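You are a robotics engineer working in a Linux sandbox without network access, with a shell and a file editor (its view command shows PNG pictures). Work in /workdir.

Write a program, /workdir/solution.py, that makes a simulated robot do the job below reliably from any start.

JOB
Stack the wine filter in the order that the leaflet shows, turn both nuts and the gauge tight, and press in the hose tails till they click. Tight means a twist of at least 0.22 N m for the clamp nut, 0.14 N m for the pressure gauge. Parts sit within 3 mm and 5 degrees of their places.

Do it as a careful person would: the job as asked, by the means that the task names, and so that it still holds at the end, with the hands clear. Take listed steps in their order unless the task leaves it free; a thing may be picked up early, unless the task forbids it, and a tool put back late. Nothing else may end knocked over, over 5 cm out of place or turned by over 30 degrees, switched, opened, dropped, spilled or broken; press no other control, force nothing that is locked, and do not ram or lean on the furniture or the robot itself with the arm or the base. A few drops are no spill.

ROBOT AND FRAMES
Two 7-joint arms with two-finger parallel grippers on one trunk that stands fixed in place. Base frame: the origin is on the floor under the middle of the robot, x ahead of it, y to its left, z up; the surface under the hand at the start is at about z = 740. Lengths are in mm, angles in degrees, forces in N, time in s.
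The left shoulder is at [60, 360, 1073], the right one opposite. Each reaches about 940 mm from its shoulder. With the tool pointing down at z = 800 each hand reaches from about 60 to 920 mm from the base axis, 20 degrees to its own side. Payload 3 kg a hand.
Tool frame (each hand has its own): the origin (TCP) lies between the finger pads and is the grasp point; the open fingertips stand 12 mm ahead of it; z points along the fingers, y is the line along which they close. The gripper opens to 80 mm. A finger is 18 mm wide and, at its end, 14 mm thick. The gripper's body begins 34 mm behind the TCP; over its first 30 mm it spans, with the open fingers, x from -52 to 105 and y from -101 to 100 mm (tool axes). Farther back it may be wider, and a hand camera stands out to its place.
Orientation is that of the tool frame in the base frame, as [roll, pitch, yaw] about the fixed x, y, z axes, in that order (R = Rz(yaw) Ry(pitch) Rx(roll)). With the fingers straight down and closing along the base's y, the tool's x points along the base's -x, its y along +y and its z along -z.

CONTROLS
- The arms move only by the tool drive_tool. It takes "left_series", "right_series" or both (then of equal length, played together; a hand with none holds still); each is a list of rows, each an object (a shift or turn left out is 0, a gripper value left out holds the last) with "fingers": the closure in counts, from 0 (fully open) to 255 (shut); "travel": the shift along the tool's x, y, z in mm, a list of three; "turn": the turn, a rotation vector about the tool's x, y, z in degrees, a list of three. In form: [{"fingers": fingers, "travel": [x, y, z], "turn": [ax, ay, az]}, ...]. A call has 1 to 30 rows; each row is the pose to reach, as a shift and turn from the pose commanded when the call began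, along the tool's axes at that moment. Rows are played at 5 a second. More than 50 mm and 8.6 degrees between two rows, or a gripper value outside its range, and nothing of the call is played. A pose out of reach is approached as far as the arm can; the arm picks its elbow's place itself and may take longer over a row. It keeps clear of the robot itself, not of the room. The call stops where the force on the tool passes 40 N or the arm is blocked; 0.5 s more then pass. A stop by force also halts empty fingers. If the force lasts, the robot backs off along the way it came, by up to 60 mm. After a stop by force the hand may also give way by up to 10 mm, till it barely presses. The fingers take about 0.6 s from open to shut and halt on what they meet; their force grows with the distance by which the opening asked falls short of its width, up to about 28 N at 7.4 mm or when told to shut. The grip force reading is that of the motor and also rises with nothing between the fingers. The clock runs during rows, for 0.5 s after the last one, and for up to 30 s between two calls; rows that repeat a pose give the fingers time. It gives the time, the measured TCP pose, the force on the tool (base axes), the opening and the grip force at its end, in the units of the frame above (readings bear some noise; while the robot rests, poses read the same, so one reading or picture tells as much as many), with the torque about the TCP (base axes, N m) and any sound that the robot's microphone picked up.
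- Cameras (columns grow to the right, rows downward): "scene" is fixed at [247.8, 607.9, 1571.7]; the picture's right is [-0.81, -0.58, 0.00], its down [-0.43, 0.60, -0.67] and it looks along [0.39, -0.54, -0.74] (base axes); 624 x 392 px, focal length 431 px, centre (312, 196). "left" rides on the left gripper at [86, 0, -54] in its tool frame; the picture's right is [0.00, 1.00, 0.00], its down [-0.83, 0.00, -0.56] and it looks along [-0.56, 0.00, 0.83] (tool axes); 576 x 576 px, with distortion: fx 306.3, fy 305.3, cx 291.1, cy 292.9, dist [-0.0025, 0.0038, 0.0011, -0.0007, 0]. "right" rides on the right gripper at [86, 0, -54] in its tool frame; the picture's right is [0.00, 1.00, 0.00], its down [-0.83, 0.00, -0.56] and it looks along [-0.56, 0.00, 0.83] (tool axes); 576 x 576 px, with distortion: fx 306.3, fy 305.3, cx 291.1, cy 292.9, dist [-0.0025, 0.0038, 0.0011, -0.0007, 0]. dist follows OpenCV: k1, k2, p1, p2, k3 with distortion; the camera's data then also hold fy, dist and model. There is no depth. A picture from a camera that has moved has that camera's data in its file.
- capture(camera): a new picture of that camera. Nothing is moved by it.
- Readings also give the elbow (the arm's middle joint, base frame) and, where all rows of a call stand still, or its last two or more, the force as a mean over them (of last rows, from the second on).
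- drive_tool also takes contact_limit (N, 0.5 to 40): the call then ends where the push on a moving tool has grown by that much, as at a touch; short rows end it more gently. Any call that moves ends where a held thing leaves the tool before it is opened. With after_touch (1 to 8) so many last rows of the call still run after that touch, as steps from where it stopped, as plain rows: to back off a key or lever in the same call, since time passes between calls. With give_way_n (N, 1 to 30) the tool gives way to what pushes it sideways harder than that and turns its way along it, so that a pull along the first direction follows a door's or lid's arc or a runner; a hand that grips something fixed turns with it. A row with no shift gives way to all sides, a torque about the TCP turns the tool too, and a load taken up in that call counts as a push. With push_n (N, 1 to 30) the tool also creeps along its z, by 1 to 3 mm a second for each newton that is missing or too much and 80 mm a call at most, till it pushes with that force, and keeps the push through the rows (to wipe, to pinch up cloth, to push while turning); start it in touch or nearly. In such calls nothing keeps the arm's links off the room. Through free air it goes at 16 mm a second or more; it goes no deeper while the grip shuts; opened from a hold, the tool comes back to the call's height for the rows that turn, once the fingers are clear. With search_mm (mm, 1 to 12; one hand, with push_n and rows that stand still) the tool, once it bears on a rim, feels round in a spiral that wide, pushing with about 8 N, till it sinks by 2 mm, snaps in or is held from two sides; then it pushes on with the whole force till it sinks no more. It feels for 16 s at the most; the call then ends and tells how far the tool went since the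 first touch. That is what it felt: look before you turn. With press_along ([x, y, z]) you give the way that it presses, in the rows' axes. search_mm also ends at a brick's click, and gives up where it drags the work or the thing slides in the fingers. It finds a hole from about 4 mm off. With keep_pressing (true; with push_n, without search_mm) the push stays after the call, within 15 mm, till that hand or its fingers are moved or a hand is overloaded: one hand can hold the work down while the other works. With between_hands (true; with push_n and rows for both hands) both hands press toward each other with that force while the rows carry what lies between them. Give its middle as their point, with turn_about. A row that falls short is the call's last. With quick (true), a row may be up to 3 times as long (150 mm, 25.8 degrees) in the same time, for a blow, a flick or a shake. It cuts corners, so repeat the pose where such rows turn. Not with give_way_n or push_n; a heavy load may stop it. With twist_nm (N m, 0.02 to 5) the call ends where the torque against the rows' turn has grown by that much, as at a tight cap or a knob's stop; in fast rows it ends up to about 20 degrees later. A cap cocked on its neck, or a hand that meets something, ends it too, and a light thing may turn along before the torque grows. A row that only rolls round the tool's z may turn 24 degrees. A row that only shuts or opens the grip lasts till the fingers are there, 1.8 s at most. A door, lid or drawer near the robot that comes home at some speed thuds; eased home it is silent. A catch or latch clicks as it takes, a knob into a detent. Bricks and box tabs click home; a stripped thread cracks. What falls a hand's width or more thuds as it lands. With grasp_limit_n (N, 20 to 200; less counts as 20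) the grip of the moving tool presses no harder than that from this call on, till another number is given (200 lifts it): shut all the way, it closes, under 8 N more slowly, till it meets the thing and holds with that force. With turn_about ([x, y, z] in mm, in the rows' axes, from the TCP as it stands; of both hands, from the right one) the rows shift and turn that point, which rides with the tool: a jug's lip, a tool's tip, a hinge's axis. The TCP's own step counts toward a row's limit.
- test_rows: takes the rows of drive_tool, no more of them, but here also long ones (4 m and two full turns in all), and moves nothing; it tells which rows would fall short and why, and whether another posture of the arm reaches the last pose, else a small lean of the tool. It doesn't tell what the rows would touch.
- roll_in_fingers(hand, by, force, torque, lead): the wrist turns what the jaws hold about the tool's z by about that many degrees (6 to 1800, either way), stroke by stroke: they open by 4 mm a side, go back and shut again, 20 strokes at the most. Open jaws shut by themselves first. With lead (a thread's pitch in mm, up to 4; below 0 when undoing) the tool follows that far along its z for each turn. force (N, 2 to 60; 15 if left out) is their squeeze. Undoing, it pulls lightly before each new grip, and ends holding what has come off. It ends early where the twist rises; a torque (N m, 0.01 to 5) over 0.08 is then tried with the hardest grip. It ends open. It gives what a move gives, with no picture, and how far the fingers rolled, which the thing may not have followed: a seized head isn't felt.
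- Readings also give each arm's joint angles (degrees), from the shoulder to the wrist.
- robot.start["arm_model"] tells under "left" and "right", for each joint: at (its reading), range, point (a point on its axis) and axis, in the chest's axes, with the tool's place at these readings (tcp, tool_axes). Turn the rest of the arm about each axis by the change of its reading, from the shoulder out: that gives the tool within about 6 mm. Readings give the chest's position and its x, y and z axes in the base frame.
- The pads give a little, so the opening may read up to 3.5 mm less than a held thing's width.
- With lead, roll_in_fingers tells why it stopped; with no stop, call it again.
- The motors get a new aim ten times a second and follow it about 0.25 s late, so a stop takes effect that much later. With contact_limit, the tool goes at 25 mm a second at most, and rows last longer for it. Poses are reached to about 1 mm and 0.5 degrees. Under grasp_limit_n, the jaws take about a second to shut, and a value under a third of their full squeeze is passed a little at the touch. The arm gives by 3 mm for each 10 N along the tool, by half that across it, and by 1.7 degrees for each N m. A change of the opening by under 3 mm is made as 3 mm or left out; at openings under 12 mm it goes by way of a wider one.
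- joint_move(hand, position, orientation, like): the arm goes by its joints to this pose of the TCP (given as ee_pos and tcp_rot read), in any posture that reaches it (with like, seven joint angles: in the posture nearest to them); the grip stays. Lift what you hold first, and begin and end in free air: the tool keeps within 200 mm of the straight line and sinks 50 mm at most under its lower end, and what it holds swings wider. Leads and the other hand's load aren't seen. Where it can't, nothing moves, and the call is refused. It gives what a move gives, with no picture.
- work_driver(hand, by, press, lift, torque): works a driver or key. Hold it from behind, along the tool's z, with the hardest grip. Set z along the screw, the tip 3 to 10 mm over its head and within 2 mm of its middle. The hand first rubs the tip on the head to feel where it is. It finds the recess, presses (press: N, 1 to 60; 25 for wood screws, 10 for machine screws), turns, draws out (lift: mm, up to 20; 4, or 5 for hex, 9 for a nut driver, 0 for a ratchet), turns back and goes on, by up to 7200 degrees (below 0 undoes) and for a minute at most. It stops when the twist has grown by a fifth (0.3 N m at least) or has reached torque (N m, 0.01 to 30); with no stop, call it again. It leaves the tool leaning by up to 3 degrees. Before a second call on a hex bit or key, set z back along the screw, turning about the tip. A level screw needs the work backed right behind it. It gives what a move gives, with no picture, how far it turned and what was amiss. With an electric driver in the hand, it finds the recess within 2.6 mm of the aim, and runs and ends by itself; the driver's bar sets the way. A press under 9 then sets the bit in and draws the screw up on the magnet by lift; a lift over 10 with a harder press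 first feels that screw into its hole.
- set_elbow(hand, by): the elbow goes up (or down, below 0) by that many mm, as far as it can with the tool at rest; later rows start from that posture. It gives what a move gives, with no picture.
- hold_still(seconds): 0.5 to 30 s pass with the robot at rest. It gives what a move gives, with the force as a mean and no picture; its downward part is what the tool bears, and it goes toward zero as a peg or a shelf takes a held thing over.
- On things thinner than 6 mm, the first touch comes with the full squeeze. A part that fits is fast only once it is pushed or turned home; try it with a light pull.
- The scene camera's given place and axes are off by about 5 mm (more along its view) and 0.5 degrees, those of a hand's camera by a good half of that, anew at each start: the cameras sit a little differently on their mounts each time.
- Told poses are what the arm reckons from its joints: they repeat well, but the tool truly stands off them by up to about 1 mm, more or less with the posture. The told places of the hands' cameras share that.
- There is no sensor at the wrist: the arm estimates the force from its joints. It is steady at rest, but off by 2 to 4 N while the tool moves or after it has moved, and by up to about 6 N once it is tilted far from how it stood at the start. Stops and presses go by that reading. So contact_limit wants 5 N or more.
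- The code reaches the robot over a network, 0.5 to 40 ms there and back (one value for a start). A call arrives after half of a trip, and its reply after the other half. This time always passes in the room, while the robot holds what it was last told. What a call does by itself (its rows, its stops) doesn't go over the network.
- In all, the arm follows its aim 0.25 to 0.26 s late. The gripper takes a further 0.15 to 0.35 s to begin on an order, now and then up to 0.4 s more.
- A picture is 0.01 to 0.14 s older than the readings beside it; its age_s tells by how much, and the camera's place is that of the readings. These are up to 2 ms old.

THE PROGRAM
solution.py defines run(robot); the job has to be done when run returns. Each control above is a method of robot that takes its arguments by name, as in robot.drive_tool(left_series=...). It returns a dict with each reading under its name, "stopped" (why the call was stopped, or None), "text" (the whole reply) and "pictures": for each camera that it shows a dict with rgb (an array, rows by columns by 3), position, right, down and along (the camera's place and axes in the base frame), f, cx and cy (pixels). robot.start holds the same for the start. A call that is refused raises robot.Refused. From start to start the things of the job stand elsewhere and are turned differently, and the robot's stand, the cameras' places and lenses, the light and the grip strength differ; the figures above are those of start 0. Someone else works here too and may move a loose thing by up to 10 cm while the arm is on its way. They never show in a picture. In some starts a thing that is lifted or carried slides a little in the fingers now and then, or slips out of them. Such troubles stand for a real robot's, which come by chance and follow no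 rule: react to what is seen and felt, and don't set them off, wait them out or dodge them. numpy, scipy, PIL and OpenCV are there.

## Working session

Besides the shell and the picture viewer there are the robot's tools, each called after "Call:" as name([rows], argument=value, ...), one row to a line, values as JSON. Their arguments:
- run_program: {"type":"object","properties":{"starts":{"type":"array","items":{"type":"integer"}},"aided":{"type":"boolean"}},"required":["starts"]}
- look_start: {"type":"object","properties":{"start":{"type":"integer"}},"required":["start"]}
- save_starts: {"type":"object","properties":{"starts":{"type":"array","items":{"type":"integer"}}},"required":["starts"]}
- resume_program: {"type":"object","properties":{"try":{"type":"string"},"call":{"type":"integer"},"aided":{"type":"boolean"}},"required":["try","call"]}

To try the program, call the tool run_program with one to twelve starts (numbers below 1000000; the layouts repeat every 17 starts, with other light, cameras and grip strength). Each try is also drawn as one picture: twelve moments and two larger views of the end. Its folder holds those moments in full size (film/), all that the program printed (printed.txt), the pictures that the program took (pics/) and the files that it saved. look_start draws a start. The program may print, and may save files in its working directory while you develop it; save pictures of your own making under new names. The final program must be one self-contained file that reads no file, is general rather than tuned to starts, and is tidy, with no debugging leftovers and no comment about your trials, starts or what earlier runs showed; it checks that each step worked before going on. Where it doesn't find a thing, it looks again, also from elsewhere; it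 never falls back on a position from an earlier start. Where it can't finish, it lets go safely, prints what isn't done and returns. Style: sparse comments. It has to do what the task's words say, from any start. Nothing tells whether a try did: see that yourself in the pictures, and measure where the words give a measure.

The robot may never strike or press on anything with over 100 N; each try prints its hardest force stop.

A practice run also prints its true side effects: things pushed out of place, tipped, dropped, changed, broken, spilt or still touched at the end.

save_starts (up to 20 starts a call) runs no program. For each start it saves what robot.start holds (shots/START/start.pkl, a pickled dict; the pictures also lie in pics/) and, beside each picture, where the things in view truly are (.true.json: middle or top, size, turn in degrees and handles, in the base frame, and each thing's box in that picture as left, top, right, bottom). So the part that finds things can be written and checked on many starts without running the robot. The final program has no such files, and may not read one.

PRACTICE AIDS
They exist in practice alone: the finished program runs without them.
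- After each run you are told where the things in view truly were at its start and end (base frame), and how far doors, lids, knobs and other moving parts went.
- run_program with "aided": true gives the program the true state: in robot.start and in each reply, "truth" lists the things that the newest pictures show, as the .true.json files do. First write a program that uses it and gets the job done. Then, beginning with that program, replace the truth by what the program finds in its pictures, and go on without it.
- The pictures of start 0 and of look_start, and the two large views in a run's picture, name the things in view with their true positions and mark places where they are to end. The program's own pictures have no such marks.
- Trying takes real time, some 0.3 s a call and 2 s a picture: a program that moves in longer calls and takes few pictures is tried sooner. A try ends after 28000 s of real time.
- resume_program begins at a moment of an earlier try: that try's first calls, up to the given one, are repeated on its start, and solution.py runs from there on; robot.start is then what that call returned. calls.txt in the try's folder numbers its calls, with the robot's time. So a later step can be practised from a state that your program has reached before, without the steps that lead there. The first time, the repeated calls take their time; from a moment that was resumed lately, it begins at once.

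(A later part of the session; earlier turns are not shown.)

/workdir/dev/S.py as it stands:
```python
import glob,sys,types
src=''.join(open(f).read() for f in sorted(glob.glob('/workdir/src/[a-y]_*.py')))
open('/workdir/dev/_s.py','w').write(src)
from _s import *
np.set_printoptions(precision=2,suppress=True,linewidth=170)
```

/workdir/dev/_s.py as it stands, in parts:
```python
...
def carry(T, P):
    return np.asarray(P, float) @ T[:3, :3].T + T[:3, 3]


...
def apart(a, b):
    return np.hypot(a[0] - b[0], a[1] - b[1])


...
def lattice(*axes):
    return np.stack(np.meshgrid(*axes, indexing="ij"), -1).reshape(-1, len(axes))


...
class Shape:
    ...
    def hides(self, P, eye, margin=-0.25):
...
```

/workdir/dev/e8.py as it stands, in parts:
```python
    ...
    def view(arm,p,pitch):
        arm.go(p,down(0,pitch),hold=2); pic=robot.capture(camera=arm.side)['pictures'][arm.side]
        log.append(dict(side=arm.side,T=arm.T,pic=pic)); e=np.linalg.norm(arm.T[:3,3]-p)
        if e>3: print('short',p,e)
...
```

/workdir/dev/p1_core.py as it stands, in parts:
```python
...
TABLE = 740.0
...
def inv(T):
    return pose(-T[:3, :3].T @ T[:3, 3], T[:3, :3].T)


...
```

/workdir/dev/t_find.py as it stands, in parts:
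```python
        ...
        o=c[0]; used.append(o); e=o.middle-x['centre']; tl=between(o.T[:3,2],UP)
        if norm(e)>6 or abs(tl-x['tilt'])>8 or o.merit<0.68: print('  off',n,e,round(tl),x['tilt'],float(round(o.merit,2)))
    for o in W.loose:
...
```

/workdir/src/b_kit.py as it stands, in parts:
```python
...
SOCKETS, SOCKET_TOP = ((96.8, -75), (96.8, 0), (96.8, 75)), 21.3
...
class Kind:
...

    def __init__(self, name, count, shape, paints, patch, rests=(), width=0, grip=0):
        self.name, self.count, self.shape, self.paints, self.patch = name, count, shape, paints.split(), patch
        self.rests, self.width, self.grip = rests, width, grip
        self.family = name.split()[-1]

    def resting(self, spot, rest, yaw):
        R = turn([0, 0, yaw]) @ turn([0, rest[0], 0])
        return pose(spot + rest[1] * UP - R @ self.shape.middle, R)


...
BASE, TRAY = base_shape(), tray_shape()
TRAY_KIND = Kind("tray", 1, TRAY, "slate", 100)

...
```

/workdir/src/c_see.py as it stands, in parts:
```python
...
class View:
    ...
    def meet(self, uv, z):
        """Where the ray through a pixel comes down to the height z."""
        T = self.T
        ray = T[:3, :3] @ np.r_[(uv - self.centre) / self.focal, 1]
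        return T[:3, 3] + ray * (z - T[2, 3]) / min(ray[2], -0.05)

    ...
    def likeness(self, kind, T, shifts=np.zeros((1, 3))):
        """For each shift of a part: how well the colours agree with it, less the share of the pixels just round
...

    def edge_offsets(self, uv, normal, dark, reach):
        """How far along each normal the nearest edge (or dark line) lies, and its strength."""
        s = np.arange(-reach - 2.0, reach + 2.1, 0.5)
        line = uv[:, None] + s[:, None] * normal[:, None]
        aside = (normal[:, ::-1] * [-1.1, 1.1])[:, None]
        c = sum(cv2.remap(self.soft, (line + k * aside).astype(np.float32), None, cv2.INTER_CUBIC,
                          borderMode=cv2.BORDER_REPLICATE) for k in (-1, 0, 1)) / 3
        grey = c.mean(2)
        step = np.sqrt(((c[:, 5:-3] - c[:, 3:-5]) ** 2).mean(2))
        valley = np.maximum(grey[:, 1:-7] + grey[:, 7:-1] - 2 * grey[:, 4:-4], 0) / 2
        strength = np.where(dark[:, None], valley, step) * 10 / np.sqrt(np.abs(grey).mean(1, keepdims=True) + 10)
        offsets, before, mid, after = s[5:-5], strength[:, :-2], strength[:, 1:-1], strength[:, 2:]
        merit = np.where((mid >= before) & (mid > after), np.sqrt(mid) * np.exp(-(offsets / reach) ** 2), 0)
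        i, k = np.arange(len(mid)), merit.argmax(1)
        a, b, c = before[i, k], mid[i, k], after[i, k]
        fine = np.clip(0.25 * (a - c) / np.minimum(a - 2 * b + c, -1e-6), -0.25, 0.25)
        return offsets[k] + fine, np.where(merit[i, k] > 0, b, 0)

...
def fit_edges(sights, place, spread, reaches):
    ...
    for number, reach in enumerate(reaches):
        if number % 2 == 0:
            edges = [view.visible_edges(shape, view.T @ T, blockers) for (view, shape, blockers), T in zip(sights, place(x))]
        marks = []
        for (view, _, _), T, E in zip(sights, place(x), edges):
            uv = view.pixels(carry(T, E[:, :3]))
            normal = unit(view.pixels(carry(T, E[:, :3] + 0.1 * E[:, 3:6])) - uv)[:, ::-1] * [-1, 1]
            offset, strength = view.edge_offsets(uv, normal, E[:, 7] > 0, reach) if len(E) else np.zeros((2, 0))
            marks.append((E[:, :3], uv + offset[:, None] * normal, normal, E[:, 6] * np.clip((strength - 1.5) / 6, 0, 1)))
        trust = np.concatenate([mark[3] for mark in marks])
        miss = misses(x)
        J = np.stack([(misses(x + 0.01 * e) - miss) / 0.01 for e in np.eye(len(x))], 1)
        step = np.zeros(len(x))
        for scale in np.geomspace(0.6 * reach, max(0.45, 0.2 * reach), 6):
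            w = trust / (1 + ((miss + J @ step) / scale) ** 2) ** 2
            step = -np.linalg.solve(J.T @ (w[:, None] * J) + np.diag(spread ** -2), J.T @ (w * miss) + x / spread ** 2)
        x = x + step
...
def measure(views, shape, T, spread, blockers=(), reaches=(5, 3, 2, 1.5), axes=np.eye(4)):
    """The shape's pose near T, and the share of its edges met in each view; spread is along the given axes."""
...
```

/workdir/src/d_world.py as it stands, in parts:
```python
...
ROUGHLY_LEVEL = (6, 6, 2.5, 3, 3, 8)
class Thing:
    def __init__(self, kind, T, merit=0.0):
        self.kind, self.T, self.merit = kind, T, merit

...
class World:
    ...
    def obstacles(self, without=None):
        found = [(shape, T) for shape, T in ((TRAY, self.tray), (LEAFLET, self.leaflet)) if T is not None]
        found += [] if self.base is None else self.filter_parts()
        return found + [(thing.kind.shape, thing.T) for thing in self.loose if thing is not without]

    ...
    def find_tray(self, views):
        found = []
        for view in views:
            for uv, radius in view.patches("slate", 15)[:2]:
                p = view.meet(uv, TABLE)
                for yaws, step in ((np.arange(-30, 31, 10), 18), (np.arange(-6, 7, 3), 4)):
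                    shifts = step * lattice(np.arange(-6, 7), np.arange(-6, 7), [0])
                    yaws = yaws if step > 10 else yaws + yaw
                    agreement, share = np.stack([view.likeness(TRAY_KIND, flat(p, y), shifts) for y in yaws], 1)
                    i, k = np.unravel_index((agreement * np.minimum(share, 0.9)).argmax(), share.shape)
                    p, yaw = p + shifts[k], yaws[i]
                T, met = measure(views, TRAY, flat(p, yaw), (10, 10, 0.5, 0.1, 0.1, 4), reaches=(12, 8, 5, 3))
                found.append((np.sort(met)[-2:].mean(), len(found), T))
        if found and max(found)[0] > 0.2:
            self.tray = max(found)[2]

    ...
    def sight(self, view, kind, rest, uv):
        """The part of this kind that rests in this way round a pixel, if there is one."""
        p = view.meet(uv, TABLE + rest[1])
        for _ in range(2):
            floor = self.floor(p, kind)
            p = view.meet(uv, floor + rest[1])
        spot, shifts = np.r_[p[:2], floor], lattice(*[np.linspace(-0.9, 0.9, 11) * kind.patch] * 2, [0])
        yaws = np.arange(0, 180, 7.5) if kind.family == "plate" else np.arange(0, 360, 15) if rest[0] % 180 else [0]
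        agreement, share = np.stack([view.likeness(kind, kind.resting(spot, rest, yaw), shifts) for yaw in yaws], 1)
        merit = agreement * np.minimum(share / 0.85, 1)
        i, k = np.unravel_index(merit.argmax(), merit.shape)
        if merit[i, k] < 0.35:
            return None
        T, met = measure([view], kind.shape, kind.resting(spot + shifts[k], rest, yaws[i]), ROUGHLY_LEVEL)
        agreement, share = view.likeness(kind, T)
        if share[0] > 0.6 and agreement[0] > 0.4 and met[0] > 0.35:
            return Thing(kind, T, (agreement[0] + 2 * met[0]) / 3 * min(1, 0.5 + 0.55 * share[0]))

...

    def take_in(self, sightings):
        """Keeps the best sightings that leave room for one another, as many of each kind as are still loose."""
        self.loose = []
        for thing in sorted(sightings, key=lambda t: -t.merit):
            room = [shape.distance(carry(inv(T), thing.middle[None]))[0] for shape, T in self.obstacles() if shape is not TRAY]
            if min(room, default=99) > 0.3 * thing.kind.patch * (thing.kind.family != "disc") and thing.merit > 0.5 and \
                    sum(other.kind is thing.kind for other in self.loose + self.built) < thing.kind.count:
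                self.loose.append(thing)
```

View /workdir/view/a.png

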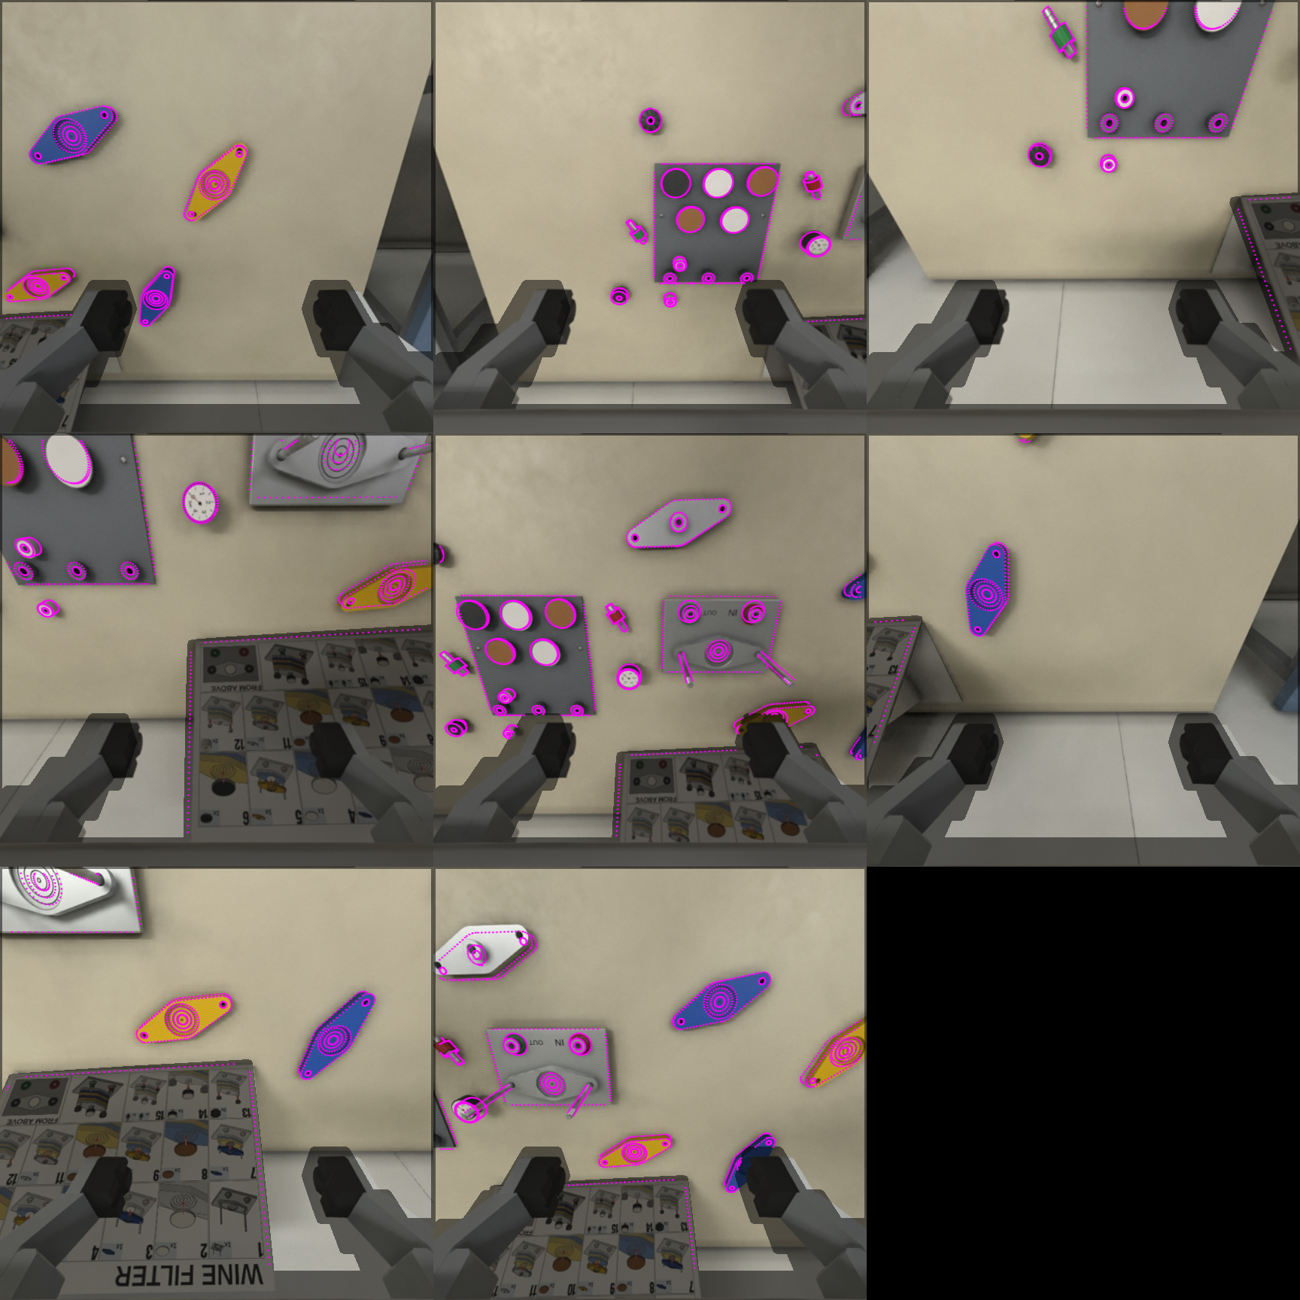

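```bash
cd /workdir && python - <<'E'
p='src/d_world.py'; s=open(p).read()
a=s.index('        spot, shifts = np.r_[p[:2], floor]'); b=s.index('        agreement, share = view.likeness(kind, T)')
s=s[:a]+'''        yaws = np.arange(0, 180, 10) if kind.family == "plate" else np.arange(0, 360, 20) if rest[0] % 180 else [0]
        T = view.scan(kind, rest, np.r_[p[:2], floor], yaws, 0.9 * kind.patch)
        if T is None:
            return None
        T, met = measure([view], kind.shape, T, ROUGHLY_LEVEL)
'''+s[b:]
s=s.replace('''            return Thing(kind, T, (agreement[0] + 2 * met[0]) / 3 * min(1, 0.5 + 0.55 * share[0]))''','''            merit = (agreement[0] + 2 * met[0]) / 3 * min(1, 0.5 + 0.55 * share[0])
            return Thing(kind, T, merit - 0.08 * (rest is not kind.rests[0]), view.T[:3, 3])''')
s=s.replace('''    def __init__(self, kind, T, merit=0.0):
        self.kind, self.T, self.merit = kind, T, merit''','''    def __init__(self, kind, T, merit=0.0, eye=None):
        self.kind, self.T, self.merit, self.eye = kind, T, merit, eye''')
a=s.index('                p = view.meet(uv, TABLE)\n'); b=s.index('        if found and max(found)[0] > 0.2')
s=s[:a]+'''                T = view.scan(TRAY_KIND, TRAY_KIND.rests[0], view.meet(uv, TABLE), np.arange(-30, 31, 10), 100)
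                if T is not None:
                    T, met = measure(views, TRAY, T, (10, 10, 0.3, 0.05, 0.05, 4), reaches=(12, 8, 5, 3))
                    found.append((np.sort(met)[-2:].mean(), len(found), T))
'''+s[b:]
a=s.index('    def take_in')
s=s[:a]+'''    def take_in(self, sightings):
        """Keeps the best sightings, as many of each kind as are still loose, unless other things explain them."""
        self.loose = []
        for thing in sorted(sightings, key=lambda t: -t.merit):
            middle, kind = thing.middle, thing.kind
            if thing.merit < 0.48 or sum(other.kind is kind for other in self.loose + self.built) >= kind.count:
                continue
            if any(apart(middle, other.middle) < 0.6 * (min(kind.patch, 20) + min(other.kind.patch, 20)) for other in self.loose):
                continue
            if not any(shape.hides(carry(inv(T), middle[None]), carry(inv(T), thing.eye), 0.3)[0]
                       for shape, T in self.obstacles() if shape is not TRAY):
                self.loose.append(thing)


'''
open(p,'w').write(s)
p='src/c_see.py'; s=open(p).read()
s=s.replace('''    def edge_offsets(''','''    def scan(self, kind, rest, spot, yaws, span):
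        """The resting pose, within span of a spot, in which a part agrees best with the colours."""
        for _ in range(2):
            shifts = lattice(*[np.linspace(-span, span, 11)] * 2, [0])
            agreement, share = np.stack([self.likeness(kind, kind.resting(spot, rest, yaw), shifts) for yaw in yaws], 1)
            merit = agreement * np.minimum(share / 0.85, 1)
            i, k = np.unravel_index(merit.argmax(), merit.shape)
            if merit[i, k] < 0.33:
                return None
            spot, yaw, span = spot + shifts[k], yaws[i], span / 4
            yaws = yaws[i] + (yaws[1] - yaws[0]) * np.linspace(-0.6, 0.6, 5) if len(yaws) > 1 else yaws
        return kind.resting(spot, rest, yaw)

    def edge_offsets(''')
s=s.replace('''            marks.append((E[:, :3], uv + offset[:, None] * normal, normal, E[:, 6] * np.clip((strength - 1.5) / 6, 0, 1)))''','''            trust = E[:, 6] * np.clip((strength - 1.5) / 6, 0, 1) * ((E[:, 7] == 0) | (reach < 3))
            marks.append((E[:, :3], uv + offset[:, None] * normal, normal, trust))''')
open(p,'w').write(s)
p='src/b_kit.py'; s=open(p).read()
s=s.replace('"slate", 100)','"slate", 100, [(0, SOCKET_TOP / 2)])').replace("rests=(), width=0","rests, width=0")
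open(p,'w').write(s)
E
sed -i 's/norm(e)>6/norm(e)>11/' dev/t_find.py;  python dev/t_find.py 0 1 2 3 4 5 6 7 8 9 10 11
```

```text
import 0.23377704620361328 4329 646 [340, 340, 340, 1034, 1034, 946, 448, 521, 610, 624, 624] 2591 1628
== 0 [0.2 0.4 0.5 0.1 7. ] leaf ([879.0, -12.0, 744.0], -6.5) tray ([691.0, -385.0, 740.0], -0.1) base ([663.0, -51.0, 740.0], -0.2) 17
  rejected [(0.53, 'nut', [749.0, -527.0, 750.0]), (0.53, 'nut', [749.0, -527.0, 750.0]), (0.47, 'spacer', [801.0, -119.0, 748.0]), (0.47, 'gauge', [438.0, 761.0, 760.0])]
== 1 [0.1 0.3 0.7 0.  7.9] leaf ([825.0, 180.0, 744.0], -5.5) tray ([641.0, -134.0, 739.0], 0.0) base ([610.0, 201.0, 740.0], -0.1) 17
  rejected [(0.56, 'spacer', [648.0, 290.0, 769.0]), (0.53, 'white disc', [713.0, 163.0, 742.0]), (0.51, 'white disc', [734.0, 128.0, 742.0]), (0.51, 'white disc', [725.0, 91.0, 741.0])]
== 2 [0.1 0.2 0.7 0.1 8.5] leaf ([885.0, 252.0, 744.0], -3.0) tray ([686.0, -185.0, 740.0], -0.0) base ([659.0, 151.0, 740.0], -0.1) 17
  rejected [(0.65, 'white disc', [907.0, -71.0, 741.0]), (0.54, 'spacer', [900.0, -102.0, 751.0]), (0.53, 'white disc', [922.0, -80.0, 741.0]), (0.5, 'spacer', [913.0, -71.0, 748.0])]
== 3 [0.1 0.2 0.8 0.1 7.2] leaf ([795.0, 180.0, 744.0], -10.5) tray ([635.0, -236.0, 741.0], 0.1) base ([609.0, 99.0, 740.0], -0.2) 17
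  off spacer [-5.34 -1.14 -0.28] 1 0 0.64
  rejected [(0.54, 'white disc', [679.0, -344.0, 747.0]), (0.51, 'spacer', [525.0, 190.0, 769.0]), (0.51, 'black disc', [836.0, -111.0, 742.0]), (0.49, 'nut', [731.0, -244.0, 755.0])]
== 4 [0.1 0.2 0.6 0.1 6.9] leaf ([879.0, 0.0, 744.0], 5.5) tray ([690.0, -284.0, 740.0], 0.0) base ([661.0, 50.0, 739.0], 0.4) 17
  rejected [(0.6, 'spacer', [802.0, 58.0, 748.0]), (0.58, 'spacer', [370.0, -175.0, 748.0]), (0.55, 'spacer', [801.0, 59.0, 751.0]), (0.54, 'black disc', [819.0, -431.0, 742.0])]
== 5 [0.1 0.2 0.6 0.1 7.3] leaf ([879.0, 168.0, 744.0], -1.0) tray ([692.0, -187.0, 738.0], -0.1) base ([664.0, 147.0, 740.0], -0.1) 17
  rejected [(0.58, 'spacer', [873.0, -125.0, 748.0]), (0.57, 'spacer', [861.0, -129.0, 751.0]), (0.55, 'spacer', [871.0, -120.0, 751.0]), (0.54, 'white disc', [864.0, -118.0, 740.0])]
== 6 [0.1 0.2 0.5 0.1 6.4] leaf ([825.0, -24.0, 744.0], 5.5) tray ([640.0, -332.0, 738.0], 0.0) base ([612.0, 2.0, 740.0], 0.1) 17
  off gauge [-0.25  2.91 -1.77] 2 0 0.64
  rejected [(0.59, 'spacer', [744.0, -285.0, 756.0]), (0.57, 'spacer', [735.0, -306.0, 756.0]), (0.53, 'white disc', [746.0, -268.0, 747.0]), (0.53, 'spacer', [744.0, -279.0, 753.0])]
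== 7 [0.1 0.2 0.5 0.1 7.1] leaf ([795.0, -60.0, 744.0], -4.0) tray ([637.0, -383.0, 739.0], -0.2) base ([609.0, -52.0, 739.0], -0.4) 17
  off brown disc [ -0.86  -6.94 -11.02] 0 0 0.83
  rejected [(0.62, 'spacer', [529.0, -132.0, 751.0]), (0.49, 'white disc', [600.0, -173.0, 742.0]), (0.47, 'white disc', [601.0, -209.0, 742.0]), (0.47, 'spacer', [844.0, 216.0, 750.0])]
== 8 [0.1 0.2 0.8 0.1 9.1] leaf ([810.0, 222.0, 744.0], -3.0) tray ([635.0, -186.0, 738.0], 0.3) base ([607.0, 150.0, 741.0], 0.2) 17
  rejected [(0.65, 'white disc', [752.0, 71.0, 741.0]), (0.59, 'spacer', [647.0, 59.0, 768.0]), (0.53, 'spacer', [743.0, 68.0, 751.0]), (0.51, 'spacer', [779.0, 790.0, 751.0])]
== 9 [0.1 0.2 0.6 0.1 7.6] leaf ([810.0, 126.0, 744.0], 9.5) tray ([690.0, -285.0, 740.0], -0.1) base ([664.0, 51.0, 740.0], -0.4) 17
  extra yellow plate [663.26 579.26 748.43] 0.91
  rejected [(0.64, 'white disc', [780.0, -455.0, 741.0]), (0.55, 'spacer', [769.0, -461.0, 751.0]), (0.54, 'white disc', [754.0, -455.0, 742.0]), (0.53, 'spacer', [747.0, -101.0, 751.0])]
== 10 [0.1 0.2 0.7 0.1 6.8] leaf ([855.0, 30.0, 744.0], 4.0) tray ([643.0, -331.0, 738.0], -0.1) base ([609.0, 1.0, 741.0], 0.1) 17
  rejected [(0.7, 'spacer', [436.0, -140.0, 748.0]), (0.59, 'spacer', [664.0, -129.0, 751.0]), (0.57, 'white disc', [676.0, -154.0, 741.0]), (0.52, 'white disc', [677.0, -124.0, 741.0])]
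== 11 [0.1 0.2 0.8 0.1 7.8] leaf ([840.0, 102.0, 744.0], -4.0) tray ([639.0, -187.0, 741.0], 0.0) base ([609.0, 147.0, 740.0], -0.1) 17
  rejected [(0.59, 'white disc', [553.0, -376.0, 741.0]), (0.54, 'black disc', [833.0, -269.0, 742.0]), (0.53, 'black disc', [903.0, -169.0, 742.0]), (0.47, 'spacer', [677.0, 45.0, 751.0])]
```

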